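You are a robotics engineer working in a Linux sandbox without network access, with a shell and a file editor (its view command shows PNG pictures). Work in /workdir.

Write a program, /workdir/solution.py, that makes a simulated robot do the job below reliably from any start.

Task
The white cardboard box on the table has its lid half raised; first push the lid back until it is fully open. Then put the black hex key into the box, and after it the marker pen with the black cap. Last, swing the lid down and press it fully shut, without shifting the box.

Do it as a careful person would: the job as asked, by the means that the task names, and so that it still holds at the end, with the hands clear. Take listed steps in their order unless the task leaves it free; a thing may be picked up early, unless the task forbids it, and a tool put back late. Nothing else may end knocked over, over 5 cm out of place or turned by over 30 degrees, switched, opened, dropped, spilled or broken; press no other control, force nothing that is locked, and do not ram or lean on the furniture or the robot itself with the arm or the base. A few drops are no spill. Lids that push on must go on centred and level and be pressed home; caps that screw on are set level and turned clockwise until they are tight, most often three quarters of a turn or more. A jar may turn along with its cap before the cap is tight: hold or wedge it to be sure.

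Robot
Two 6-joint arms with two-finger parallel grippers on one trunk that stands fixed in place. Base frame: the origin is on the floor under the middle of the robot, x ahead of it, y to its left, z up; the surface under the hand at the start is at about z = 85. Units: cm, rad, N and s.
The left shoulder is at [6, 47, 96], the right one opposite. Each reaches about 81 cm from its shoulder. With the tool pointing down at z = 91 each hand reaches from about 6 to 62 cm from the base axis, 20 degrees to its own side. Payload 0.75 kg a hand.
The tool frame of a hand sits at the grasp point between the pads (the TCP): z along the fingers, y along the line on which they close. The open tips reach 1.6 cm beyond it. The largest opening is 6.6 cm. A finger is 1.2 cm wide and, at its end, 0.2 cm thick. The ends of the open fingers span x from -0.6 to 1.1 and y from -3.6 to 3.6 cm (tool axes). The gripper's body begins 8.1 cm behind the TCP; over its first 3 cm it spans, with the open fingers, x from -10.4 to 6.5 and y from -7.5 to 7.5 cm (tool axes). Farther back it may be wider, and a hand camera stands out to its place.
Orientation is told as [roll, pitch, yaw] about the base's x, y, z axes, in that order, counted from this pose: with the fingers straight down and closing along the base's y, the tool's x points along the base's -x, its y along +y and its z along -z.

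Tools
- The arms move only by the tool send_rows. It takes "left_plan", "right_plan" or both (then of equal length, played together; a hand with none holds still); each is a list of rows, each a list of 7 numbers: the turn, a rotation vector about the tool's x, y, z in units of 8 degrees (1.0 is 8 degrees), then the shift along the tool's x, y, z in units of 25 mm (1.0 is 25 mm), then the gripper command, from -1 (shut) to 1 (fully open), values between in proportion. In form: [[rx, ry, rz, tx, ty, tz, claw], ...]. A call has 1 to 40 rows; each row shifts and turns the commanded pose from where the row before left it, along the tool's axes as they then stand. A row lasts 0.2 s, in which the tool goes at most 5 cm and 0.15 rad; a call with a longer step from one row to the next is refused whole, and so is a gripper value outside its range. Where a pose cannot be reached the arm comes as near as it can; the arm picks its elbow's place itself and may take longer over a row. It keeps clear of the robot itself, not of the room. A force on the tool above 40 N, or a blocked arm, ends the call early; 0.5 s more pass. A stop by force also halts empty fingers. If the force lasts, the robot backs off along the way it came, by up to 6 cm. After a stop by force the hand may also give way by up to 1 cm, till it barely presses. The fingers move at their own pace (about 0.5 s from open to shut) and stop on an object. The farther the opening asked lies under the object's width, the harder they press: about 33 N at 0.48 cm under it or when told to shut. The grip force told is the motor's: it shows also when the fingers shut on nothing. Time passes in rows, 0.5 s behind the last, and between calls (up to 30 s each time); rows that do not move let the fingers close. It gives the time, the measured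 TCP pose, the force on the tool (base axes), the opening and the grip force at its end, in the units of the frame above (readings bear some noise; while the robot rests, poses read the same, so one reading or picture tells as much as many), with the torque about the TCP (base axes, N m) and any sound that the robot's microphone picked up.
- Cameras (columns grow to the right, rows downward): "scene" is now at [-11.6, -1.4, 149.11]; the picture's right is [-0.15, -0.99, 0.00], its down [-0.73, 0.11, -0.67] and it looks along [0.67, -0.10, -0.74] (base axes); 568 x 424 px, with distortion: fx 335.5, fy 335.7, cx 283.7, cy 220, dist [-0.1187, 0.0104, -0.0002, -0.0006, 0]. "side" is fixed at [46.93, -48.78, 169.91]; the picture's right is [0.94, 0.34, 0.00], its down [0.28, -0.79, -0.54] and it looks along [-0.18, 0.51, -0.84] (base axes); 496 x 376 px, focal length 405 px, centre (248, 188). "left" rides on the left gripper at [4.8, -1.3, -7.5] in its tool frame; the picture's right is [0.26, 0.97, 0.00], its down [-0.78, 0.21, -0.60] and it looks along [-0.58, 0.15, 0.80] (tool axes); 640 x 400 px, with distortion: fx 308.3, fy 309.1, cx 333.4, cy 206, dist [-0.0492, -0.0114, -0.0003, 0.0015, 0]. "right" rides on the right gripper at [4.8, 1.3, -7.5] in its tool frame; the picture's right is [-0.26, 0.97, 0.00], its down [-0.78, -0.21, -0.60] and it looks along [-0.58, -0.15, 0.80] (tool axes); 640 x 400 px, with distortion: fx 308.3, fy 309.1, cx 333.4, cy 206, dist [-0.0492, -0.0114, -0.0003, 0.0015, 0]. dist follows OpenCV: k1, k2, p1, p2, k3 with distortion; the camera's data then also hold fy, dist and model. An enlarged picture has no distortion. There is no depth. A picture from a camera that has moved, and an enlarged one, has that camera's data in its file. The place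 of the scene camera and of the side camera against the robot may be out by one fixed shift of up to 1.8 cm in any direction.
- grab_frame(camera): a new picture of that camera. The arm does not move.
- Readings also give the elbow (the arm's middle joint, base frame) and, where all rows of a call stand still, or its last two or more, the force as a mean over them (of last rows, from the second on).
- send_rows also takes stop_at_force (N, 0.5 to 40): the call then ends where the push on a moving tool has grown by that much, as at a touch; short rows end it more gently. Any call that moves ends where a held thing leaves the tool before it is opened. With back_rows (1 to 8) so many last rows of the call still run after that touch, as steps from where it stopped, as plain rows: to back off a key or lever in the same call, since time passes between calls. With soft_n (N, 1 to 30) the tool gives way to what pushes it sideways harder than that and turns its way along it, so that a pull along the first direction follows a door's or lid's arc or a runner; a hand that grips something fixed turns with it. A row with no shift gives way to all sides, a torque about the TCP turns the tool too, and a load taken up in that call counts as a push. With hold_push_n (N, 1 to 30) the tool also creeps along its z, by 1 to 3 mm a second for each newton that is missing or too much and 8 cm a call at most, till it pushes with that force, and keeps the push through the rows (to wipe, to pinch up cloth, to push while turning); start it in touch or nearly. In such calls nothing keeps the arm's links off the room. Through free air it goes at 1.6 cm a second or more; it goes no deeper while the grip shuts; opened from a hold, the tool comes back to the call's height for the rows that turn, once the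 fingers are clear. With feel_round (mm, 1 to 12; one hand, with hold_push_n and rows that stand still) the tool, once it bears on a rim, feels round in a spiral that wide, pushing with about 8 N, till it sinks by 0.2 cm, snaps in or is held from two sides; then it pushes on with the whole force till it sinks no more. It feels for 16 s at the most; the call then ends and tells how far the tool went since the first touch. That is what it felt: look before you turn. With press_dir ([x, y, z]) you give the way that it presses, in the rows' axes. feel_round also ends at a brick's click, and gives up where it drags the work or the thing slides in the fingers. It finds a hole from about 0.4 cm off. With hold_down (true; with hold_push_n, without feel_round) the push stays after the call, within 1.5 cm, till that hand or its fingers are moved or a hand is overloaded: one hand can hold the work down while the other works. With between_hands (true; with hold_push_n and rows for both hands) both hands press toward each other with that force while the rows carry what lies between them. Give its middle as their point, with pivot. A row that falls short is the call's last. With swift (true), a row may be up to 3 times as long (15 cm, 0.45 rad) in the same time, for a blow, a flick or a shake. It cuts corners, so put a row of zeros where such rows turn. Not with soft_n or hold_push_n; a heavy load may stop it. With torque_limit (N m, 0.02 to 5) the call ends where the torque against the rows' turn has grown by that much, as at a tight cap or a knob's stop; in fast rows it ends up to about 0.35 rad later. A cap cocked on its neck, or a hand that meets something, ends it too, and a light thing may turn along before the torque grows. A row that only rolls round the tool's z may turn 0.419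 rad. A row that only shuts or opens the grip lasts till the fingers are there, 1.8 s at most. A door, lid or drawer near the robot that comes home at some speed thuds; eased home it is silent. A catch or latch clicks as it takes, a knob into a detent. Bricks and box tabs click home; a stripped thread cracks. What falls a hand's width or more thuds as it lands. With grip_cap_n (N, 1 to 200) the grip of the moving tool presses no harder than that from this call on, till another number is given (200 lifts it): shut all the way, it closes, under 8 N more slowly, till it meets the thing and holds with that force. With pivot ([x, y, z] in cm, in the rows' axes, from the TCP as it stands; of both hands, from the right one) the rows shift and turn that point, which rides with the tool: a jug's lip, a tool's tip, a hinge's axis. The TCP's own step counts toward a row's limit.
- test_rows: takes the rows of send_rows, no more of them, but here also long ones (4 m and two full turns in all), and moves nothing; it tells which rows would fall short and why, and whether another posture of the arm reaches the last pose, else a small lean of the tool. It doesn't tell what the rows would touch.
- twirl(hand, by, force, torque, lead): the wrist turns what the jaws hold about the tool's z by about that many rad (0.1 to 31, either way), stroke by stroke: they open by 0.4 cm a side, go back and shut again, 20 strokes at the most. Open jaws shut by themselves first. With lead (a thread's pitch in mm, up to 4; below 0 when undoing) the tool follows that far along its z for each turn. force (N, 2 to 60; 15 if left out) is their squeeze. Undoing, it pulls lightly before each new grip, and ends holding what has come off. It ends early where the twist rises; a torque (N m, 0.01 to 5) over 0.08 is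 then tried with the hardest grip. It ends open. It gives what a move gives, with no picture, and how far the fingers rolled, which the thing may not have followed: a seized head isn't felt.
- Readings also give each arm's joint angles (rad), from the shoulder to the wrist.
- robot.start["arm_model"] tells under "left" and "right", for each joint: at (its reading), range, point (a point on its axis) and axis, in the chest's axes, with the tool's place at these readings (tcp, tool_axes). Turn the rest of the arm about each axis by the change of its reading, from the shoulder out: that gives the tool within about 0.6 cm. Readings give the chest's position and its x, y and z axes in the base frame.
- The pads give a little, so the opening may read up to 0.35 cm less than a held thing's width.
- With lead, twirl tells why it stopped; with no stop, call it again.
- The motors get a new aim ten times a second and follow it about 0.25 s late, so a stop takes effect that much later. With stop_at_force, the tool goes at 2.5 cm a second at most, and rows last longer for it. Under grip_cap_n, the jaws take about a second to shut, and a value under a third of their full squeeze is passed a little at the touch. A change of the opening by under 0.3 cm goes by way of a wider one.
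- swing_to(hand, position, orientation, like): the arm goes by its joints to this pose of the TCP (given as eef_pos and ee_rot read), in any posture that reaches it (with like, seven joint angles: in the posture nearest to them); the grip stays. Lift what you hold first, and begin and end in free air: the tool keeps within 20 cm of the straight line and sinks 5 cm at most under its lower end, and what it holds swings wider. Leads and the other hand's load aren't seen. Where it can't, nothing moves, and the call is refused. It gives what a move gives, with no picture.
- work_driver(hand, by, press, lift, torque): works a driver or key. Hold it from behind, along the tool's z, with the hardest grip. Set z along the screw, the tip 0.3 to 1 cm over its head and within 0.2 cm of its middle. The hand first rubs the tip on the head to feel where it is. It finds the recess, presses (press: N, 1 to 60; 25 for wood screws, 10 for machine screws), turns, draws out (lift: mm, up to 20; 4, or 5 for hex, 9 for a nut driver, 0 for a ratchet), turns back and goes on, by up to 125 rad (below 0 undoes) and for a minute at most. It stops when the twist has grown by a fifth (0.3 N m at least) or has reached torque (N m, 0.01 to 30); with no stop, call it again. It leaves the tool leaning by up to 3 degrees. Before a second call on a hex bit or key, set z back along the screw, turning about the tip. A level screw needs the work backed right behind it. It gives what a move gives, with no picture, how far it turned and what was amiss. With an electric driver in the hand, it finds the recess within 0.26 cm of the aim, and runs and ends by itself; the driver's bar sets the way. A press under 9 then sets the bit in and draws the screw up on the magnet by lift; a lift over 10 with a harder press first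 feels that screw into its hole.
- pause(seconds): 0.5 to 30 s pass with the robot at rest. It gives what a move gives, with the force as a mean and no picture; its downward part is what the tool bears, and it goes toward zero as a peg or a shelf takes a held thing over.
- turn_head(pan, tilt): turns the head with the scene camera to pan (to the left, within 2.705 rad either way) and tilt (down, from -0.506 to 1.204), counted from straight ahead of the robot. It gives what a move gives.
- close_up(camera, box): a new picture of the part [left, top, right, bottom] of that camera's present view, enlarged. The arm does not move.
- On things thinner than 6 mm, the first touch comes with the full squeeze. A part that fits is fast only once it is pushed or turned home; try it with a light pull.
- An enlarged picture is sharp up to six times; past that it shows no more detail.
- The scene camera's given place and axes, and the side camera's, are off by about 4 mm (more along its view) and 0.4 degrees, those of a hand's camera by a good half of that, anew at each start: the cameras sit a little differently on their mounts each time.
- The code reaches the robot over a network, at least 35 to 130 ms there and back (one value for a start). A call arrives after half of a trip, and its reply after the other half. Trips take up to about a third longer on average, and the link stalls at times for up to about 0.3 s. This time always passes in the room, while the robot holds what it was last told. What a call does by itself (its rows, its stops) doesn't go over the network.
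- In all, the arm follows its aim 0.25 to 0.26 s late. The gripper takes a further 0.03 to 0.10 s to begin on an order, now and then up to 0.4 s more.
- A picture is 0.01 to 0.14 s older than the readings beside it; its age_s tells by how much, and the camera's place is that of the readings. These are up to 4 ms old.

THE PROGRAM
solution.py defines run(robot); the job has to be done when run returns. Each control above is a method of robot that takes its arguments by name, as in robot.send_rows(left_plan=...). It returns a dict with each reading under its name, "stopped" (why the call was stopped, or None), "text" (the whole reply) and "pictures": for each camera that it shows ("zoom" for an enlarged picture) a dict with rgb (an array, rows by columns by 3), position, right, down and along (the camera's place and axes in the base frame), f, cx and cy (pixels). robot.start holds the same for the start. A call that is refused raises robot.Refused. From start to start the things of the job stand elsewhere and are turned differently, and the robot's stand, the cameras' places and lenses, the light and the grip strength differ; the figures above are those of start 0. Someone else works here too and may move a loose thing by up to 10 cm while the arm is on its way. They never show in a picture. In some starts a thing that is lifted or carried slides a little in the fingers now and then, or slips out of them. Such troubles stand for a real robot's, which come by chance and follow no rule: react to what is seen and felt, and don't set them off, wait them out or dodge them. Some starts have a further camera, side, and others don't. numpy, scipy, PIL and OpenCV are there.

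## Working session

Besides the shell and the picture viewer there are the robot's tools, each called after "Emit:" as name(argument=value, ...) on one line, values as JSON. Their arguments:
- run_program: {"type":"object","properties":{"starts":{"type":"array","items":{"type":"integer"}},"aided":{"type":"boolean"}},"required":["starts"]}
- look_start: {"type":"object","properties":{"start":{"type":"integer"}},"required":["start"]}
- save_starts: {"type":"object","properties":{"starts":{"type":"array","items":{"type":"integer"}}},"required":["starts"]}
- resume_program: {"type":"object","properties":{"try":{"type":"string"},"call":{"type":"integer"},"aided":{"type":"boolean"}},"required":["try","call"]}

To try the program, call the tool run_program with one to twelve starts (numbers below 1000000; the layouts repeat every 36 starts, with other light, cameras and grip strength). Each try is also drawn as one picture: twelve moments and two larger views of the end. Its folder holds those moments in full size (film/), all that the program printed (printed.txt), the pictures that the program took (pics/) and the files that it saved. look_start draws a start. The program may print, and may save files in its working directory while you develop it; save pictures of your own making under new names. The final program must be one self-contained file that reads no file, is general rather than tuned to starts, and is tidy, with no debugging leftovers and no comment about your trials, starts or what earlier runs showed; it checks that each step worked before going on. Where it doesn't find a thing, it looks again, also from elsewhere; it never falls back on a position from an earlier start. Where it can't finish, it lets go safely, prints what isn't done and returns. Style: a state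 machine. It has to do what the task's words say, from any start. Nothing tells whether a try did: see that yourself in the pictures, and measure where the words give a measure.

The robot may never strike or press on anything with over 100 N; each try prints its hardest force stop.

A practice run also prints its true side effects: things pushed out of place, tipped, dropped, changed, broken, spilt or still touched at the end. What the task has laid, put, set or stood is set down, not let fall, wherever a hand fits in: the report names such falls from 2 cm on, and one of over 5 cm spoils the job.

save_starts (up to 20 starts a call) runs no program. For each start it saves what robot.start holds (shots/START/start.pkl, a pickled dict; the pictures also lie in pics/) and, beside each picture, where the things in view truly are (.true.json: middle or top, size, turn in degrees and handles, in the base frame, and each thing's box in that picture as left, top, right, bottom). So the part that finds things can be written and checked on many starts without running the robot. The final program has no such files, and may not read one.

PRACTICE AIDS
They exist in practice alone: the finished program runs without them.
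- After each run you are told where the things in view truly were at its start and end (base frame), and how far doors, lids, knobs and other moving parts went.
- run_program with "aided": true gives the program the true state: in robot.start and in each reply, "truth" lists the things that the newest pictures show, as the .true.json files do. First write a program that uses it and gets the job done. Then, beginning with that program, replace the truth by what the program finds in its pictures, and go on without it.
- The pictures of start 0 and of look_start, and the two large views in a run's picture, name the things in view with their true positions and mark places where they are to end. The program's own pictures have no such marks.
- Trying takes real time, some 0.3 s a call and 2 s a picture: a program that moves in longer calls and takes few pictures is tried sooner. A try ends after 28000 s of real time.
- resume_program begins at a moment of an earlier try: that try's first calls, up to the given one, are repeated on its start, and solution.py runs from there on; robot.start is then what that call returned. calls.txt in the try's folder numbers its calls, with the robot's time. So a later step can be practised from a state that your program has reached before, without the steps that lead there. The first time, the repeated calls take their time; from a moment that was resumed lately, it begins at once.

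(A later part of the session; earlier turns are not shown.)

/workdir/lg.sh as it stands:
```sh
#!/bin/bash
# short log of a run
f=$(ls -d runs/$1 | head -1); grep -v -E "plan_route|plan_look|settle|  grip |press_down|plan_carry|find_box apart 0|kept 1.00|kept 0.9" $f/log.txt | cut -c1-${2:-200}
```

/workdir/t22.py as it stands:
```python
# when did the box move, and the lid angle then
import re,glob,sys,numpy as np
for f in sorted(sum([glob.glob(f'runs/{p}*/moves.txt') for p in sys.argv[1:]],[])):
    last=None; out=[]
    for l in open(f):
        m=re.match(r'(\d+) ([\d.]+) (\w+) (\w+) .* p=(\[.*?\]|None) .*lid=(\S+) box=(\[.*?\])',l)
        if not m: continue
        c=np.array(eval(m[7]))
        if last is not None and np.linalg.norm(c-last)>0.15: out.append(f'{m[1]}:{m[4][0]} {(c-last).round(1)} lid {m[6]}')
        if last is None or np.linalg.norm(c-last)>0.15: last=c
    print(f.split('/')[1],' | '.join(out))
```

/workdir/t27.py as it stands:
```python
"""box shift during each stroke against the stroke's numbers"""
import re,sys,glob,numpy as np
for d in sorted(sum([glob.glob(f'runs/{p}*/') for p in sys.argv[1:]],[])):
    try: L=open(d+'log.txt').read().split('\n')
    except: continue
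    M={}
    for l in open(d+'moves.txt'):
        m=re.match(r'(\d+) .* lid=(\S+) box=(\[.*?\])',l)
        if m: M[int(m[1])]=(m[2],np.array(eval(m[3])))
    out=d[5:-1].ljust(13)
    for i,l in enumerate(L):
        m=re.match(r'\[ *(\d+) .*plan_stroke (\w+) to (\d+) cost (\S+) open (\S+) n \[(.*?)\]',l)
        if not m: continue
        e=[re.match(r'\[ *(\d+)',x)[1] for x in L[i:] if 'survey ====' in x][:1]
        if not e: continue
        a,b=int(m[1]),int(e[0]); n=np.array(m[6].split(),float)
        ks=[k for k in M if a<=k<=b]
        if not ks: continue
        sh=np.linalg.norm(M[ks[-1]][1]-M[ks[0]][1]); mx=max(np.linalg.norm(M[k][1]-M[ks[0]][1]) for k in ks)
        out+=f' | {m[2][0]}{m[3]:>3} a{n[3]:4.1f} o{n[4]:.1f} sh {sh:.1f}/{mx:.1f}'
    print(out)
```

Emit:
run_program(starts=[8,91,93,94,95,96], aided=true)

```text
start 8: the program ran to its end; ended at 1170 s after 897 calls; force stops 0; side effects: none; picture: runs/036_start8/film.png
truly, at the start (base frame, cm): box lid middle [47.5, 7.4, 99.7], turned to 74.9 degrees (shut 0.0, open 150.0); hex key middle [52.8, -29.9, 85.2], turned 91.0 degrees; toy box middle [51.3, 6.4, 89.3], turned 75.0 degrees; marker pen middle [48.5, -45.0, 85.9], turned -139.0 degrees; front right wheel middle [39.6, 48.7, 87.8], turned to 0.1 degrees (shut 0.0, open 360.0); bonnet screw middle [40.7, 45.0, 90.7], turned -91.0 degrees; car roof middle [45.4, 44.9, 93.3], turned -91.0 degrees; front right wheel middle [57.9, -27.7, 89.7], turned to 0.0 degrees (shut 0.0, open 360.0); toy car middle [44.1, 44.9, 90.4], turned -91.0 degrees
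truly, at the end (base frame, cm): box lid middle [51.5, 6.5, 93.6], turned to -0.0 degrees (shut 0.0, open 150.0); hex key middle [53.1, 3.3, 85.6], turned -116.0 degrees; toy box middle [51.0, 6.6, 89.3], turned 75.0 degrees; marker pen middle [47.8, 8.1, 86.4], turned -98.0 degrees; car roof middle [45.4, 44.9, 93.3], turned -91.0 degrees; front left wheel middle [39.4, 41.3, 87.8], turned to 0.1 degrees (shut 0.0, open 360.0); toy car middle [44.1, 44.9, 90.4], turned -91.0 degrees; car roof middle [48.2, 31.1, 93.3], turned -90.0 degrees; roof screw middle [48.8, 31.1, 93.5], turned -90.0 degrees; rear left wheel middle [49.3, 41.2, 89.4], turned to 0.1 degrees (shut 0.0, open 360.0); toy car middle [46.9, 31.2, 90.4], turned -90.0 degrees; front left wheel middle [42.3, 27.5, 87.8], turned to 0.1 degrees (shut 0.0, open 360.0); front left wheel middle [55.6, 41.1, 90.5], turned to 0.3 degrees (shut 0.0, open 360.0); car roof middle [61.5, 44.7, 95.9], turned -91.0 degrees; toy car middle [60.2, 44.7, 93.0], turned -91.0 degrees; rear left wheel middle [52.2, 27.4, 89.4], turned to 0.1 degrees (shut 0.0, open 360.0)
truly, parts that move: box lid turns from 0 (shut) to 150 (open) degrees: 74.9 at the start, -0 to 150 on the way, -0 at the end; front right wheel turns from 0 (shut) to 360 (open) degrees: 0.1 at the start, 0.1 to 0.1 on the way, 0.1 at the end; front right wheel turns from 0 (shut) to 360 (open) degrees: 0 at the start, 0 to 0 on the way, 0 at the end; front right wheel turns from 0 (shut) to 360 (open) degrees: 0 at the start, 0 to 0.1 on the way, 0 at the end; front left wheel turns from 0 (shut) to 360 (open) degrees: 0.1 at the start, 0.1 to 0.1 on the way, 0.1 at the end; front right wheel turns from 0 (shut) to 360 (open) degrees: 0.1 at the start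, 0.1 to 0.1 on the way, 0.1 at the end; rear left wheel turns from 0 (shut) to 360 (open) degrees: 0.1 at the start, 0.1 to 0.1 on the way, 0.1 at the end; front left wheel turns from 0 (shut) to 360 (open) degrees: 0.1 at the start, 0.1 to 0.1 on the way, 0.1 at the end
SET_DOWN: the box seems to have been moved
The hex key lies in the box.
The marker pen lies in the box.
Done: key and pen are in the box, its lid is shut.

start 91: the program ran to its end; ended at 854 s after 628 calls; force stops 0; side effects: none; picture: runs/036_start91/film.png
truly, at the start (base frame, cm): box lid middle [49.2, 6.7, 99.7], turned to 74.9 degrees (shut 0.0, open 150.0); hex key middle [47.0, -18.6, 85.2], turned -125.0 degrees; toy box middle [49.7, 2.8, 89.3], turned 7.0 degrees; marker pen middle [46.0, -35.7, 85.9], turned 33.0 degrees; front left wheel middle [42.3, 32.5, 87.8], turned to 0.1 degrees (shut 0.0, open 360.0); car roof middle [48.2, 36.1, 93.3], turned -90.0 degrees; toy car middle [46.9, 36.1, 90.4], turned -90.0 degrees; rear left wheel middle [52.2, 32.4, 89.4], turned to 0.1 degrees (shut 0.0, open 360.0); front right wheel middle [57.9, -22.7, 89.7], turned to 0.0 degrees (shut 0.0, open 360.0); car roof middle [64.7, -19.4, 94.1], turned -35.0 degrees
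truly, at the end (base frame, cm): box lid middle [49.6, 2.3, 93.6], turned to -0.0 degrees (shut 0.0, open 150.0); hex key middle [47.1, 1.3, 85.6], turned -174.0 degrees; toy box middle [49.6, 2.9, 89.3], turned 6.0 degrees; marker pen middle [48.0, 4.9, 86.4], turned 13.0 degrees; car roof middle [45.4, 49.9, 93.3], turned -91.0 degrees; front left wheel middle [39.4, 46.3, 87.8], turned to 0.1 degrees (shut 0.0, open 360.0); toy car middle [44.1, 49.9, 90.4], turned -91.0 degrees; car roof middle [48.2, 36.1, 93.3], turned -90.0 degrees; toy car middle [46.9, 36.1, 90.4], turned -90.0 degrees; rear left wheel middle [49.3, 46.2, 89.4], turned to 0.1 degrees (shut 0.0, open 360.0); front left wheel middle [42.3, 32.5, 87.8], turned to 0.1 degrees (shut 0.0, open 360.0); front left wheel middle [55.6, 46.1, 90.5], turned to 0.3 degrees (shut 0.0, open 360.0); rear left wheel middle [52.2, 32.4, 89.4], turned to 0.1 degrees (shut 0.0, open 360.0); car roof middle [61.5, 49.7, 95.9], turned -91.0 degrees; bonnet screw middle [59.7, 36.1, 93.3], turned -90.0 degrees; toy car middle [60.2, 49.7, 93.0], turned -91.0 degrees
truly, parts that move: box lid turns from 0 (shut) to 150 (open) degrees: 74.9 at the start, -0 to 150 on the way, -0 at the end; front left wheel turns from 0 (shut) to 360 (open) degrees: 0.1 at the start, 0.1 to 0.1 on the way, 0.1 at the end; rear left wheel turns from 0 (shut) to 360 (open) degrees: 0.1 at the start, 0 to 0.1 on the way, 0.1 at the end; front right wheel turns from 0 (shut) to 360 (open) degrees: 0 at the start, 0 to 0 on the way, 0 at the end; front left wheel turns from 0 (shut) to 360 (open) degrees: 0.1 at the start, 0.1 to 0.1 on the way, 0.1 at the end; rear left wheel turns from 0 (shut) to 360 (open) degrees: 0.1 at the start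, 0.1 to 0.1 on the way, 0.1 at the end; front left wheel turns from 0 (shut) to 360 (open) degrees: 0.1 at the start, 0.1 to 0.1 on the way, 0.1 at the end; rear left wheel turns from 0 (shut) to 360 (open) degrees: 0.1 at the start, 0.1 to 0.1 on the way, 0.1 at the end
FETCH: the fingers missed the hex key
The hex key lies in the box.
The marker pen lies in the box.
Done: key and pen are in the box, its lid is shut.

start 93: the program ran to its end; ended at 879 s after 699 calls; force stops 0; side effects: none; picture: runs/036_start93/film.png
truly, at the start (base frame, cm): box lid middle [43.4, 8.0, 99.7], turned to 74.9 degrees (shut 0.0, open 150.0); hex key middle [40.7, -21.0, 85.2], turned -73.0 degrees; toy box middle [45.7, 4.9, 89.3], turned 36.0 degrees; marker pen middle [47.5, -31.0, 85.9], turned 161.0 degrees; front left wheel middle [37.3, 32.5, 87.8], turned to 0.1 degrees (shut 0.0, open 360.0); bonnet screw middle [38.5, 36.2, 90.7], turned -90.0 degrees; car roof middle [43.2, 36.1, 93.3], turned -90.0 degrees; toy car middle [41.9, 36.1, 90.4], turned -90.0 degrees; front right wheel middle [52.9, -22.7, 89.7], turned to 0.0 degrees (shut 0.0, open 360.0); rear left wheel middle [47.2, 32.4, 89.4], turned to 0.1 degrees (shut 0.0, open 360.0); car roof middle [59.7, -19.4, 94.1], turned -35.0 degrees; rear right wheel middle [58.6, -14.5, 89.7], turned to 0.0 degrees (shut 0.0, open 360.0); front left wheel middle [53.5, 32.5, 90.5], turned to 0.3 degrees (shut 0.0, open 360.0); toy car middle [58.7, -20.8, 91.5], turned -35.0 degrees; front left wheel middle [34.4, 46.3, 87.8], turned to 0.1 degrees (shut 0.0, open 360.0); front left wheel middle [58.9, -26.9, 89.7], turned to 0.0 degrees (shut 0.0, open 360.0)
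truly, at the end (base frame, cm): box lid middle [45.9, 10.7, 93.6], turned to -0.0 degrees (shut 0.0, open 150.0); hex key middle [45.0, 11.9, 85.6], turned 6.0 degrees; toy box middle [45.5, 11.1, 89.3], turned 45.0 degrees; marker pen middle [44.7, 12.0, 86.7], turned 41.0 degrees; car roof middle [40.4, 49.9, 93.3], turned -91.0 degrees; front left wheel middle [34.4, 46.3, 87.8], turned to 0.1 degrees (shut 0.0, open 360.0); toy car middle [39.1, 49.9, 90.4], turned -91.0 degrees; bonnet screw middle [38.5, 36.2, 90.7], turned -90.0 degrees; car roof middle [43.2, 36.1, 93.3], turned -90.0 degrees; roof screw middle [43.8, 36.1, 93.5], turned -90.0 degrees; rear left wheel middle [44.3, 46.2, 89.4], turned to 0.1 degrees (shut 0.0, open 360.0); toy car middle [41.9, 36.1, 90.4], turned -90.0 degrees; front left wheel middle [37.3, 32.5, 87.8], turned to 0.1 degrees (shut 0.0, open 360.0); front left wheel middle [50.6, 46.1, 90.5], turned to 0.3 degrees (shut 0.0, open 360.0); car roof middle [56.5, 49.7, 95.9], turned -91.0 degrees; rear left wheel middle [47.2, 32.4, 89.4], turned to 0.1 degrees (shut 0.0, open 360.0)
truly, parts that move: box lid turns from 0 (shut) to 150 (open) degrees: 74.9 at the start, -0 to 150 on the way, -0 at the end; front left wheel turns from 0 (shut) to 360 (open) degrees: 0.1 at the start, 0.1 to 0.1 on the way, 0.1 at the end; front right wheel turns from 0 (shut) to 360 (open) degrees: 0 at the start, 0 to 0 on the way, 0 at the end; rear left wheel turns from 0 (shut) to 360 (open) degrees: 0.1 at the start, 0 to 0.1 on the way, 0.1 at the end; rear right wheel turns from 0 (shut) to 360 (open) degrees: 0 at the start, 0 to 0 on the way, 0 at the end; front left wheel turns from 0 (shut) to 360 (open) degrees: 0.3 at the start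, 0.3 to 0.3 on the way, 0.3 at the end; front left wheel turns from 0 (shut) to 360 (open) degrees: 0.1 at the start, 0.1 to 0.1 on the way, 0.1 at the end; front left wheel turns from 0 (shut) to 360 (open) degrees: 0 at the start, 0 to 0 on the way, 0 at the end
The hex key lies in the box.
The marker pen lies in the box.
Done: key and pen are in the box, its lid is shut.

start 94: the program ran to its end; ended at 703 s after 516 calls; force stops 0; side effects: none; picture: runs/036_start94/film.png
truly, at the start (base frame, cm): box lid middle [52.6, 2.3, 99.7], turned to 74.9 degrees (shut 0.0, open 150.0); hex key middle [39.7, -21.5, 85.2], turned -68.0 degrees; toy box middle [48.9, 1.0, 89.3], turned -70.0 degrees; marker pen middle [50.6, -36.3, 85.9], turned 92.0 degrees; car roof middle [45.4, 49.9, 93.3], turned -91.0 degrees; front left wheel middle [39.4, 46.3, 87.8], turned to 0.1 degrees (shut 0.0, open 360.0); toy car middle [44.1, 49.9, 90.4], turned -91.0 degrees; car roof middle [48.2, 36.1, 93.3], turned -90.0 degrees; rear left wheel middle [49.3, 46.2, 89.4], turned to 0.1 degrees (shut 0.0, open 360.0); toy car middle [46.9, 36.2, 90.4], turned -90.0 degrees; front left wheel middle [42.3, 32.5, 87.8], turned to 0.1 degrees (shut 0.0, open 360.0); rear right wheel middle [52.2, 39.8, 89.4], turned to 0.1 degrees (shut 0.0, open 360.0); front left wheel middle [55.6, 46.1, 90.5], turned to 0.3 degrees (shut 0.0, open 360.0); car roof middle [61.5, 49.7, 95.9], turned -91.0 degrees; rear left wheel middle [52.2, 32.4, 89.4], turned to 0.1 degrees (shut 0.0, open 360.0); front right wheel middle [57.9, -22.7, 89.7], turned to 0.0 degrees (shut 0.0, open 360.0)
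truly, at the end (base frame, cm): box lid middle [48.1, 1.0, 93.6], turned to -0.0 degrees (shut 0.0, open 150.0); hex key middle [52.0, -0.4, 85.6], turned -101.0 degrees; toy box middle [48.7, 1.2, 89.3], turned -70.0 degrees; marker pen middle [50.1, 1.3, 86.8], turned 121.0 degrees; car roof middle [45.4, 49.9, 93.3], turned -91.0 degrees; front left wheel middle [39.4, 46.3, 87.8], turned to 0.1 degrees (shut 0.0, open 360.0); toy car middle [44.1, 49.9, 90.4], turned -91.0 degrees; car roof middle [48.2, 36.1, 93.3], turned -90.0 degrees; rear left wheel middle [49.3, 46.2, 89.4], turned to 0.1 degrees (shut 0.0, open 360.0); toy car middle [46.9, 36.2, 90.4], turned -90.0 degrees; front left wheel middle [42.3, 32.5, 87.8], turned to 0.1 degrees (shut 0.0, open 360.0); front left wheel middle [55.6, 46.1, 90.5], turned to 0.3 degrees (shut 0.0, open 360.0); car roof middle [61.5, 49.7, 95.9], turned -91.0 degrees; rear left wheel middle [52.2, 32.4, 89.4], turned to 0.1 degrees (shut 0.0, open 360.0); toy car middle [60.2, 49.7, 93.0], turned -91.0 degrees; front left wheel middle [58.5, 32.5, 90.5], turned to 0.3 degrees (shut 0.0, open 360.0)
truly, parts that move: box lid turns from 0 (shut) to 150 (open) degrees: 74.9 at the start, -0 to 150 on the way, -0 at the end; front left wheel turns from 0 (shut) to 360 (open) degrees: 0.1 at the start, 0.1 to 0.1 on the way, 0.1 at the end; rear left wheel turns from 0 (shut) to 360 (open) degrees: 0.1 at the start, 0.1 to 0.1 on the way, 0.1 at the end; front left wheel turns from 0 (shut) to 360 (open) degrees: 0.1 at the start, 0.1 to 0.1 on the way, 0.1 at the end; rear right wheel turns from 0 (shut) to 360 (open) degrees: 0.1 at the start, 0 to 0.1 on the way, 0 at the end; front left wheel turns from 0 (shut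) to 360 (open) degrees: 0.3 at the start, 0.3 to 0.3 on the way, 0.3 at the end; rear left wheel turns from 0 (shut) to 360 (open) degrees: 0.1 at the start, 0.1 to 0.1 on the way, 0.1 at the end; front right wheel turns from 0 (shut) to 360 (open) degrees: 0 at the start, 0 to 0.3 on the way, 0 at the end
The hex key lies in the box.
FETCH: the marker pen is no longer under the hand
The marker pen lies in the box.
Done: key and pen are in the box, its lid is shut.

start 95: the program ran to its end; ended at 913 s after 660 calls; force stops 0; side effects: none; picture: runs/036_start95/film.png
truly, at the start (base frame, cm): box lid middle [48.6, 14.4, 99.7], turned to 74.9 degrees (shut 0.0, open 150.0); hex key middle [44.1, -6.8, 85.2], turned 147.0 degrees; toy box middle [50.3, 10.9, 89.3], turned 26.0 degrees; marker pen middle [50.1, -20.9, 85.9], turned -10.0 degrees; front left wheel middle [42.3, 37.5, 87.8], turned to 0.1 degrees (shut 0.0, open 360.0); car roof middle [48.2, 41.1, 93.3], turned -90.0 degrees; toy car middle [46.9, 41.1, 90.4], turned -90.0 degrees; rear left wheel middle [52.2, 37.4, 89.4], turned to 0.1 degrees (shut 0.0, open 360.0); front right wheel middle [57.9, -17.7, 89.7], turned to 0.0 degrees (shut 0.0, open 360.0); front left wheel middle [58.5, 37.5, 90.5], turned to 0.3 degrees (shut 0.0, open 360.0); car roof middle [64.7, -14.4, 94.1], turned -35.0 degrees; front left wheel middle [39.4, 51.3, 87.8], turned to 0.1 degrees (shut 0.0, open 360.0); rear right wheel middle [63.6, -9.5, 89.7], turned to 0.0 degrees (shut 0.0, open 360.0); toy car middle [63.7, -15.8, 91.5], turned -35.0 degrees; car roof middle [45.4, 54.9, 93.3], turned -91.0 degrees
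truly, at the end (base frame, cm): box lid middle [50.6, 10.8, 93.6], turned to -0.0 degrees (shut 0.0, open 150.0); hex key middle [54.1, 9.3, 85.6], turned -177.0 degrees; toy box middle [50.3, 11.3, 89.3], turned 26.0 degrees; marker pen middle [50.5, 11.6, 86.3], turned -165.0 degrees; car roof middle [45.4, 54.9, 93.3], turned -91.0 degrees; car roof middle [48.2, 41.1, 93.3], turned -90.0 degrees; front left wheel middle [39.4, 51.3, 87.8], turned to 0.1 degrees (shut 0.0, open 360.0); toy car middle [44.1, 54.9, 90.4], turned -91.0 degrees; front left wheel middle [42.3, 37.5, 87.8], turned to 0.1 degrees (shut 0.0, open 360.0); toy car middle [46.9, 41.1, 90.4], turned -90.0 degrees; rear left wheel middle [49.3, 51.2, 89.4], turned to 0.1 degrees (shut 0.0, open 360.0); rear left wheel middle [52.2, 37.4, 89.4], turned to 0.1 degrees (shut 0.0, open 360.0); front left wheel middle [55.6, 51.1, 90.5], turned to 0.3 degrees (shut 0.0, open 360.0); car roof middle [61.5, 54.7, 95.9], turned -91.0 degrees; front left wheel middle [58.5, 37.5, 90.5], turned to 0.3 degrees (shut 0.0, open 360.0); toy car middle [60.2, 54.7, 93.0], turned -91.0 degrees
truly, parts that move: box lid turns from 0 (shut) to 150 (open) degrees: 74.9 at the start, -0 to 150 on the way, -0 at the end; front left wheel turns from 0 (shut) to 360 (open) degrees: 0.1 at the start, 0.1 to 0.1 on the way, 0.1 at the end; rear left wheel turns from 0 (shut) to 360 (open) degrees: 0.1 at the start, 0 to 0.1 on the way, 0.1 at the end; front right wheel turns from 0 (shut) to 360 (open) degrees: 0 at the start, 0 to 0 on the way, 0 at the end; front left wheel turns from 0 (shut) to 360 (open) degrees: 0.3 at the start, 0.3 to 0.3 on the way, 0.3 at the end; front left wheel turns from 0 (shut) to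 360 (open) degrees: 0.1 at the start, 0.1 to 0.1 on the way, 0.1 at the end; rear right wheel turns from 0 (shut) to 360 (open) degrees: 0 at the start, 0 to 0 on the way, 0 at the end; rear left wheel turns from 0 (shut) to 360 (open) degrees: 0.1 at the start, 0.1 to 0.1 on the way, 0.1 at the end
The hex key lies in the box.
FETCH: the marker pen is no longer under the hand
The marker pen lies in the box.
Done: key and pen are in the box, its lid is shut.

start 96: the program ran to its end; ended at 834 s after 684 calls; force stops 0; side effects: none; picture: runs/036_start96/film.png
truly, at the start (base frame, cm): box lid middle [31.4, 27.4, 99.7], turned to 74.9 degrees (shut 0.0, open 150.0); hex key middle [42.2, -11.6, 85.2], turned 10.0 degrees; toy box middle [34.2, 24.7, 89.3], turned 46.0 degrees; marker pen middle [27.1, -29.9, 85.9], turned -107.0 degrees; car roof middle [38.2, 46.1, 93.3], turned -90.0 degrees; front left wheel middle [32.3, 42.5, 87.8], turned to 0.1 degrees (shut 0.0, open 360.0); direction switch middle [56.6, -56.5, 103.9], slid to -0.5 (shut -0.5, open 0.5); toy car middle [36.9, 46.2, 90.4], turned -90.0 degrees; rear left wheel middle [42.2, 42.4, 89.4], turned to 0.1 degrees (shut 0.0, open 360.0); front left wheel middle [48.5, 42.5, 90.5], turned to 0.3 degrees (shut 0.0, open 360.0); cordless screwdriver middle [58.5, -56.5, 97.5], turned -90.0 degrees; car roof middle [54.3, 46.1, 95.9], turned -90.0 degrees; parts tray middle [48.2, -55.0, 86.2], turned -92.0 degrees; toy car middle [53.0, 46.1, 93.0], turned -90.0 degrees; car roof middle [35.4, 59.9, 93.3], turned -91.0 degrees; front left wheel middle [29.4, 56.3, 87.8], turned to 0.1 degrees (shut 0.0, open 360.0)
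truly, at the end (base frame, cm): box lid middle [34.5, 24.4, 93.6], turned to -0.0 degrees (shut 0.0, open 150.0); hex key middle [32.1, 25.6, 85.6], turned 27.0 degrees; toy box middle [34.1, 24.8, 89.3], turned 46.0 degrees; marker pen middle [33.7, 25.3, 86.7], turned 53.0 degrees; car roof middle [38.2, 46.1, 93.3], turned -90.0 degrees; roof screw middle [38.8, 46.1, 93.5], turned -90.0 degrees; bonnet screw middle [33.5, 46.2, 90.7], turned -90.0 degrees; car roof middle [35.4, 59.9, 93.3], turned -91.0 degrees; toy car middle [36.9, 46.2, 90.4], turned -90.0 degrees; front left wheel middle [32.3, 42.5, 87.8], turned to 0.1 degrees (shut 0.0, open 360.0); front left wheel middle [29.4, 56.3, 87.8], turned to 0.1 degrees (shut 0.0, open 360.0); rear left wheel middle [42.2, 42.4, 89.4], turned to 0.1 degrees (shut 0.0, open 360.0); rear left wheel middle [39.3, 56.2, 89.4], turned to 0.1 degrees (shut 0.0, open 360.0); toy car middle [34.1, 59.9, 90.4], turned -91.0 degrees; bonnet screw middle [49.6, 46.2, 93.3], turned -90.0 degrees; front left wheel middle [45.6, 56.1, 90.5], turned to 0.3 degrees (shut 0.0, open 360.0)
truly, parts that move: box lid turns from 0 (shut) to 150 (open) degrees: 74.9 at the start, -0 to 150 on the way, -0 at the end; front left wheel turns from 0 (shut) to 360 (open) degrees: 0.1 at the start, 0.1 to 0.1 on the way, 0.1 at the end; direction switch slides from -5 (shut) to 5 (open) mm: -5 at the start, -5 to -5 on the way, -5 at the end; rear left wheel turns from 0 (shut) to 360 (open) degrees: 0.1 at the start, 0.1 to 0.1 on the way, 0.1 at the end; front left wheel turns from 0 (shut) to 360 (open) degrees: 0.3 at the start, 0.3 to 0.3 on the way, 0.3 at the end; front left wheel turns from 0 (shut) to 360 (open) degrees: 0.1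 at the start, 0.1 to 0.1 on the way, 0.1 at the end; rear left wheel turns from 0 (shut) to 360 (open) degrees: 0.1 at the start, 0.1 to 0.1 on the way, 0.1 at the end; rear left wheel turns from 0 (shut) to 360 (open) degrees: 0.1 at the start, 0.1 to 0.1 on the way, 0.1 at the end
The hex key lies in the box.
The marker pen lies in the box.
Done: key and pen are in the box, its lid is shut.
```

```bash
cd /workdir; python t22.py 036; python t27.py 036; python t18.py 036; bash lg.sh 036_start93 170 | grep -v -E "learn|find hex|find marker|next_action" | head -40
```

```text
036_start8 883:l [-0.3  0.2  0. ] lid -0.0
036_start91 
036_start93 88:r [0.  0.4 0. ] lid 150.0 | 89:r [-0.1  5.7  0. ] lid 150.0 | 684:l [ 0.3 -0.2  0.1] lid -0.0 | 685:l [-0.4  0.3 -0.1] lid -0.0
036_start94 502:l [-0.2  0.2  0. ] lid -0.0
036_start95 52:r [0.2 0.1 0. ] lid 78.9 | 645:l [-0.1  0.3  0. ] lid -0.0
036_start96 
036_start8    | r135 a-7.3 o8.7 sh 0.0/0.0 | r 65 a-8.5 o8.0 sh 0.0/0.0 | l  0 a 0.0 o9.3 sh 0.4/0.4
036_start91   | r135 a-8.6 o6.8 sh 0.0/0.0 | l 65 a-8.6 o8.2 sh 0.0/0.0 | l  0 a-0.1 o9.2 sh 0.1/0.1
036_start93   | r135 a-6.6 o8.2 sh 6.1/6.1 | l 65 a-8.5 o8.4 sh 0.0/0.1 | l  0 a 0.0 o9.2 sh 0.2/0.3
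036_start94   | l135 a-6.4 o8.6 sh 0.0/0.0 | l 65 a-8.4 o8.8 sh 0.1/0.1 | l  0 a-0.1 o9.2 sh 0.4/0.4
036_start95   | r135 a-8.2 o7.8 sh 0.2/0.2 | l 65 a-7.8 o7.7 sh 0.1/0.1 | l  0 a-0.0 o9.2 sh 0.3/0.3
036_start96   | l135 a-2.4 o8.5 sh 0.0/0.0 | l 65 a-6.2 o7.1 sh 0.0/0.0 | l  0 a-0.0 o9.2 sh 0.1/0.1
036_start8 key r 133 65s g 32 o 0.42 0.42 0.42 first [0.6 4.6 1.7] last [0.9 4.7 1.4] maxstep 0.2 
036_start8 key l 310 73s g 33 o 0.49 0.49 0.49 first [2.8 1.8 3.5] last [2.7 1.8 3.5] maxstep 0.2 
036_start8 key r 451 46s g 34 o 0.45 0.45 0.45 first [-1.6  1.5  1. ] last [-1.   1.7  0.5] maxstep 0.2 
036_start8 pen r 565 31s g 33 o 1.54 1.54 1.54 first [1.  0.2 0.7] last [0.8 0.3 0.7] maxstep 0.2 
036_start8 pen l 670 47s g 33 o 1.54 1.54 1.54 first [-1.  -0.3  2.1] last [-0.7 -0.2  2.4] maxstep 0.2 
036_start91 key r 239 44s g 22 o 0.48 0.48 0.48 first [-0.3 -1.5  1.7] last [-0.1 -1.6  1.9] maxstep 0.1 
036_start91 pen r 367 88s g 22 o 1.57 1.57 1.57 first [2.3 0.7 1.4] last [1.8 0.2 2. ] maxstep 0.2 
036_start93 key r 134 28s g 33 o 0.48 0.48 0.48 first [0.6 1.2 1.3] last [0.2 1.6 1.3] maxstep 0.3 
036_start93 key l 244 48s g 34 o 0.46 0.41 0.41 first [0.9 1.7 1.7] last [-0.1  2.1  2.3] maxstep 0.7 
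036_start93 pen r 355 56s g 33 o 1.55 1.55 1.55 first [0.2 1.  1.2] last [-0.4 -0.1  0.4] maxstep 0.3 
036_start93 pen l 481 50s g 33 o 1.55 1.55 1.55 first [0.2 0.4 1.4] last [-1.2  0.4  1.2] maxstep 0.3 
036_start94 key r 169 39s g 24 o 0.47 0.47 0.47 first [-0.   1.5  1.2] last [-0.1  1.4  1. ] maxstep 0.1 
036_start94 pen r 318 48s g 23 o 1.58 1.58 1.58 first [-2.1 -0.   1.3] last [-2.2 -0.1  1.1] maxstep 0.1 
036_start95 key l 150 40s g 33 o 0.47 0.47 0.47 first [-2.2 -1.4  2.7] last [-2.2 -1.5  2.6] maxstep 0.1 
036_start95 pen r 249 71s g 33 o 1.55 1.55 1.55 first [ 1.9 -0.1  1. ] last [1.8 0.2 1.4] maxstep 0.2 
036_start95 pen l 447 56s g 33 o 1.52 1.52 1.52 first [0.1 0.1 1.3] last [0.4 0.1 1.4] maxstep 0.1 
036_start96 key r 142 58s g 33 o 0.46 0.46 0.46 first [ 1.3 -0.2  2.2] last [ 0.7 -0.9  1.7] maxstep 0.3 
036_start96 key l 271 40s g 33 o 0.46 0.46 0.46 first [0.8 1.4 1.4] last [0.9 1.5 1.4] maxstep 0.1 
036_start96 pen r 369 30s g 32 o 1.55 1.55 1.55 first [-0.7  0.   0.6] last [-1.2 -0.   0.6] maxstep 0.2 
036_start96 pen l 468 56s g 32 o 1.55 1.55 1.55 first [-0.6  0.1  1.1] last [-1.   0.1  1.1] maxstep 0.1 
[  0     0s] start ========== cpu 0
[  7    10s] survey ========== cpu 0
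[  9    10s]   measure_box box [46.65  4.94] yaw 36.1 lid 74.7 | err [0.95 0.04] 0.1 true lid 74.9 q 0.88 cam [ 0.01 -0.   -0.   -0.   -0.   -0.13] (0.7s)
[ 11    10s]   plan hex key lid 150 r cost 1.71 grip [ 0.64  0.07 -0.02  1.73] spot [44.  3.] (3.8s)
[ 11    10s]   plan marker pen lid 150 r cost 2.59 grip [ 0.58  0.28 -0.09  0.3 ] spot [45.35  4.61] (2.1s)
[ 11    10s] open_lid ========== cpu 10
[ 11    10s]   plan_stroke right to 135 cost 0.37 open 0.0 n [ 2.99  0.07  0.87 -6.56  8.2   0.08  0.58 -0.31  0.4 ] (1.7s)
[ 31    50s]   calibrate q 0.80 seen 0.78 (15.2s)
[ 93   112s] survey ========== cpu 36
[102   124s]   find_box apart 7.8 q 0.75 seen 1.00 (1.6s)
[103   124s]   measure_box box [46.61 10.95] yaw 44.9 lid 150.3 | err [ 1.01 -0.05] -0.1 true lid 150.0 q 0.80 cam [ 0. -0.  0.  0.  0.  0.] (0.5s)
[105   124s]   plan hex key lid 150 rl cost 2.75 grip [0.78 0.05 0.03 1.34] spot [34.71 -4.1 ] (14.3s)
[105   124s] fetch ========== cpu 54
[114   153s]   look_for hex key [ 41.26 -21.86] yaw 287 side 1 sc 1.00 | err [ 2.04 -0.41] 0 z 85.2 (0.1s)
[125   171s]   find_again hex key [ 41.16 -22.52] yaw 286 side 1 sc 0.89 | err [ 1.94 -1.07] -1 z 85.2 (0.0s)
[125   171s]   line_up [-0.29 -0.08  0.   -0.03] (0.0s)
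[131   178s]   height right -0.06 (0.0s)
[135   183s]   watch_load marks 2505 (0.0s)
[139   187s] set_down ========== cpu 57
[161   210s]   height right -0.05 (0.0s)
[168   219s] survey ========== cpu 66
[181   232s]   measure_box box [46.61 10.95] yaw 45.0 lid 150.3 | err [ 1.01 -0.05] -0.0 true lid 150.0 q 0.80 cam [ 0. -0.  0.  0.  0.  0.] (0.5s)
[183   232s]   plan hex key lid 150 l cost 0.94 grip [ 0.58 -0.25  0.04  0.62] spot [45.93 10.1 ] (2.7s)
[183   232s] fetch ========== cpu 72
[204   265s]   calibrate q 0.78 seen 0.92 (14.6s)
[219   288s]   look_for hex key [33.6  -4.29] yaw 268 side 1 sc 0.99 | err [ 0.95 -0.02] -1 z 85.2 (0.1s)
[235   312s]   find_again hex key [33.65 -4.5 ] yaw 269 side 1 sc 0.90 | err [ 1.   -0.23] -0 z 85.2 (0.0s)
[235   312s]   line_up [ 0.06 -0.    0.    0.01] (0.1s)
[241   321s]   height left 0.37 (0.0s)
[245   326s]   watch_load marks 3266 (0.0s)
[249   330s] set_down ========== cpu 112
[317   399s]   look_for hex key [46.86 10.42] yaw 6 side 1 sc 0.93 | err [1.57 0.16] -1 z 85.6 (0.1s)
[317   399s] PRINT The hex key lies in the box.
[317   399s] survey ========== cpu 133
[326   409s]   measure_box box [46.62 10.95] yaw 44.9 lid 150.4 | err [ 0.92 -0.05] -0.1 true lid 150.0 q 0.79 cam [ 0. -0.  0.  0.  0.  0.] (0.5s)
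[327   409s]   plan marker pen lid 150 rl cost 3.11 grip [ 0.92  0.31 -0.02  0.9 ] spot [36.4  -6.27] (9.6s)
[327   409s] fetch ========== cpu 146
[337   435s]   look_for marker pen [ 49.42 -31.46] yaw 161 side 1 sc 1.00 | err [ 1.92 -0.46] -0 z 85.9 (0.1s)
[346   448s]   find_again marker pen [ 48.83 -30.58] yaw 164 side 1 sc 0.90 | err [1.33 0.42] 3 z 85.9 (0.0s)
[346   448s]   line_up [0.17 0.6  0.   0.06] (0.1s)
```

```bash
cd /workdir && bash lg.sh 036_start91 170 | grep -B8 -A3 "missed"; bash lg.sh 036_start8 170 | grep -B5 -A8 "seems"
```

```text
[106   150s]   plan hex key lid 150 r cost 2.30 grip [ 0.35  0.27 -0.04  0.71] spot [46.5   4.05] (3.0s)
[106   150s] fetch ========== cpu 63
[121   179s]   learn right saw [-1.1  -0.16 -0.05] [-0.08 -0.19  0.05] sd [0.22 0.21 0.14] [0.08 0.07 0.06] total [1.95 1.43 0.67] [0.19 0.61 0.  ] (0.0s)
[121   179s]   calibrate q 0.72 seen 0.87 (7.0s)
[146   215s]   look_for hex key [ 45.92 -16.87] yaw 235 side 1 sc 0.99 | err [0.19 0.85] 0 z 85.2 (0.1s)
[158   231s]   find_again hex key [ 46.75 -15.66] yaw 237 side 1 sc 0.87 | err [1.02 2.05] 2 z 85.2 (0.0s)
[158   231s]   line_up [ 0.02 -0.02  0.    0.04] (0.0s)
[165   242s]   height right -0.19 (0.0s)
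[169   248s] PRINT FETCH: the fingers missed the hex key
[169   248s] recover ========== cpu 94
[169   248s] retrace right 28 -> 24
[174   254s] survey ========== cpu 94
[301   414s]   line_up [-0.01 -0.02  0.   -0.  ] (0.1s)
[307   424s]   height left -0.16 (0.0s)
[311   428s]   watch_load marks 2063 (0.0s)
[315   433s] set_down ========== cpu 198
[348   469s]   find_box apart 5.8 q 0.39 seen 0.51 (1.5s)
[348   469s] PRINT SET_DOWN: the box seems to have been moved
[348   469s] recover ========== cpu 221
[386   501s]   height left -0.11 (0.0s)
[393   510s] survey ========== cpu 223
[412   535s]   measure_box box [50.12  7.75] yaw 74.5 lid 149.6 | err [-1.18  1.35] -0.5 true lid 150.0 q 0.74 cam [ 0. -0.  0.  0.  0.  0.] (0.7s)
[413   535s]   find marker pen [ 46.71 -42.97] yaw 218 side 1 sc 0.96 | err [-1.79  2.03] -3 z 85.9 (0.7s)
[414   535s]   find hex key [41.67 -9.93] yaw 158 side 1 sc 1.00 | err [-1.41  1.53] 0 z 85.2 (0.7s)
[414   535s] next_action marker pen [ 46.71 -42.97] yaw 218 side 1 sc 0.96 | err [-1.79  2.03] -3 z 85.9 ; hex key [41.67 -9.93] yaw 158 side 1 sc 1.00 | err [-1.41  1.53
[414   535s]   plan hex key lid 150 r cost 4.21 grip [ 0.23  0.4  -0.01  0.11] spot [50.38  4.79] (20.1s)
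```

```bash
cd /workdir; ls; wc -l src/*.py; cat build.py; cp -r src old/src_036
```

```text
build.py
cal.pkl
dev.py
devtail.py
e1.txt
e2.txt
f0.txt
f1.txt
f2.txt
lg.sh
mont.py
mv.sh
o1.txt
o2.txt
old
par.sh
pics
probe.py
runs
shim.py
shots
solution.py
src
start0
summ.py
t1.py
t10.py
t11.py
t12.py
t13.py
t14.py
t15.py
t16.py
t17.py
t18.py
t19.py
t2.py
t20.py
t21.py
t22.py
t23.py
t24.py
t25.py
t26.py
t27.py
t28.py
t3.py
t4.py
t5.py
t6.py
t7.py
t8.py
t9.py
tab.py
v
v.png
vb.py
x1.py
x2.py
x3.py
x4.py
x5.py
x6.py
x7.py
x8.py
  125 src/a_head.py
   94 src/b_view.py
  122 src/c_box.py
  233 src/d_fit.py
  141 src/e_things.py
   95 src/f_bench.py
  284 src/g_arm.py
  347 src/h_plan.py
  465 src/k_job.py
 1906 total
import glob,sys
parts=[open(f).read().strip('\n') for f in sorted(glob.glob('/workdir/src/*.py'))]
txt='\n\n\n'.join(parts)+'\n'
if 'dev' in sys.argv: txt+='\n\n'+open('/workdir/devtail.py').read()
for a in sys.argv[1:]:
    if a.endswith('.py'): txt+='\n\n'+open(a).read()
open('/workdir/solution.py','w').write(txt); compile(txt,'solution.py','exec'); print(len(txt.splitlines()),'lines')
```

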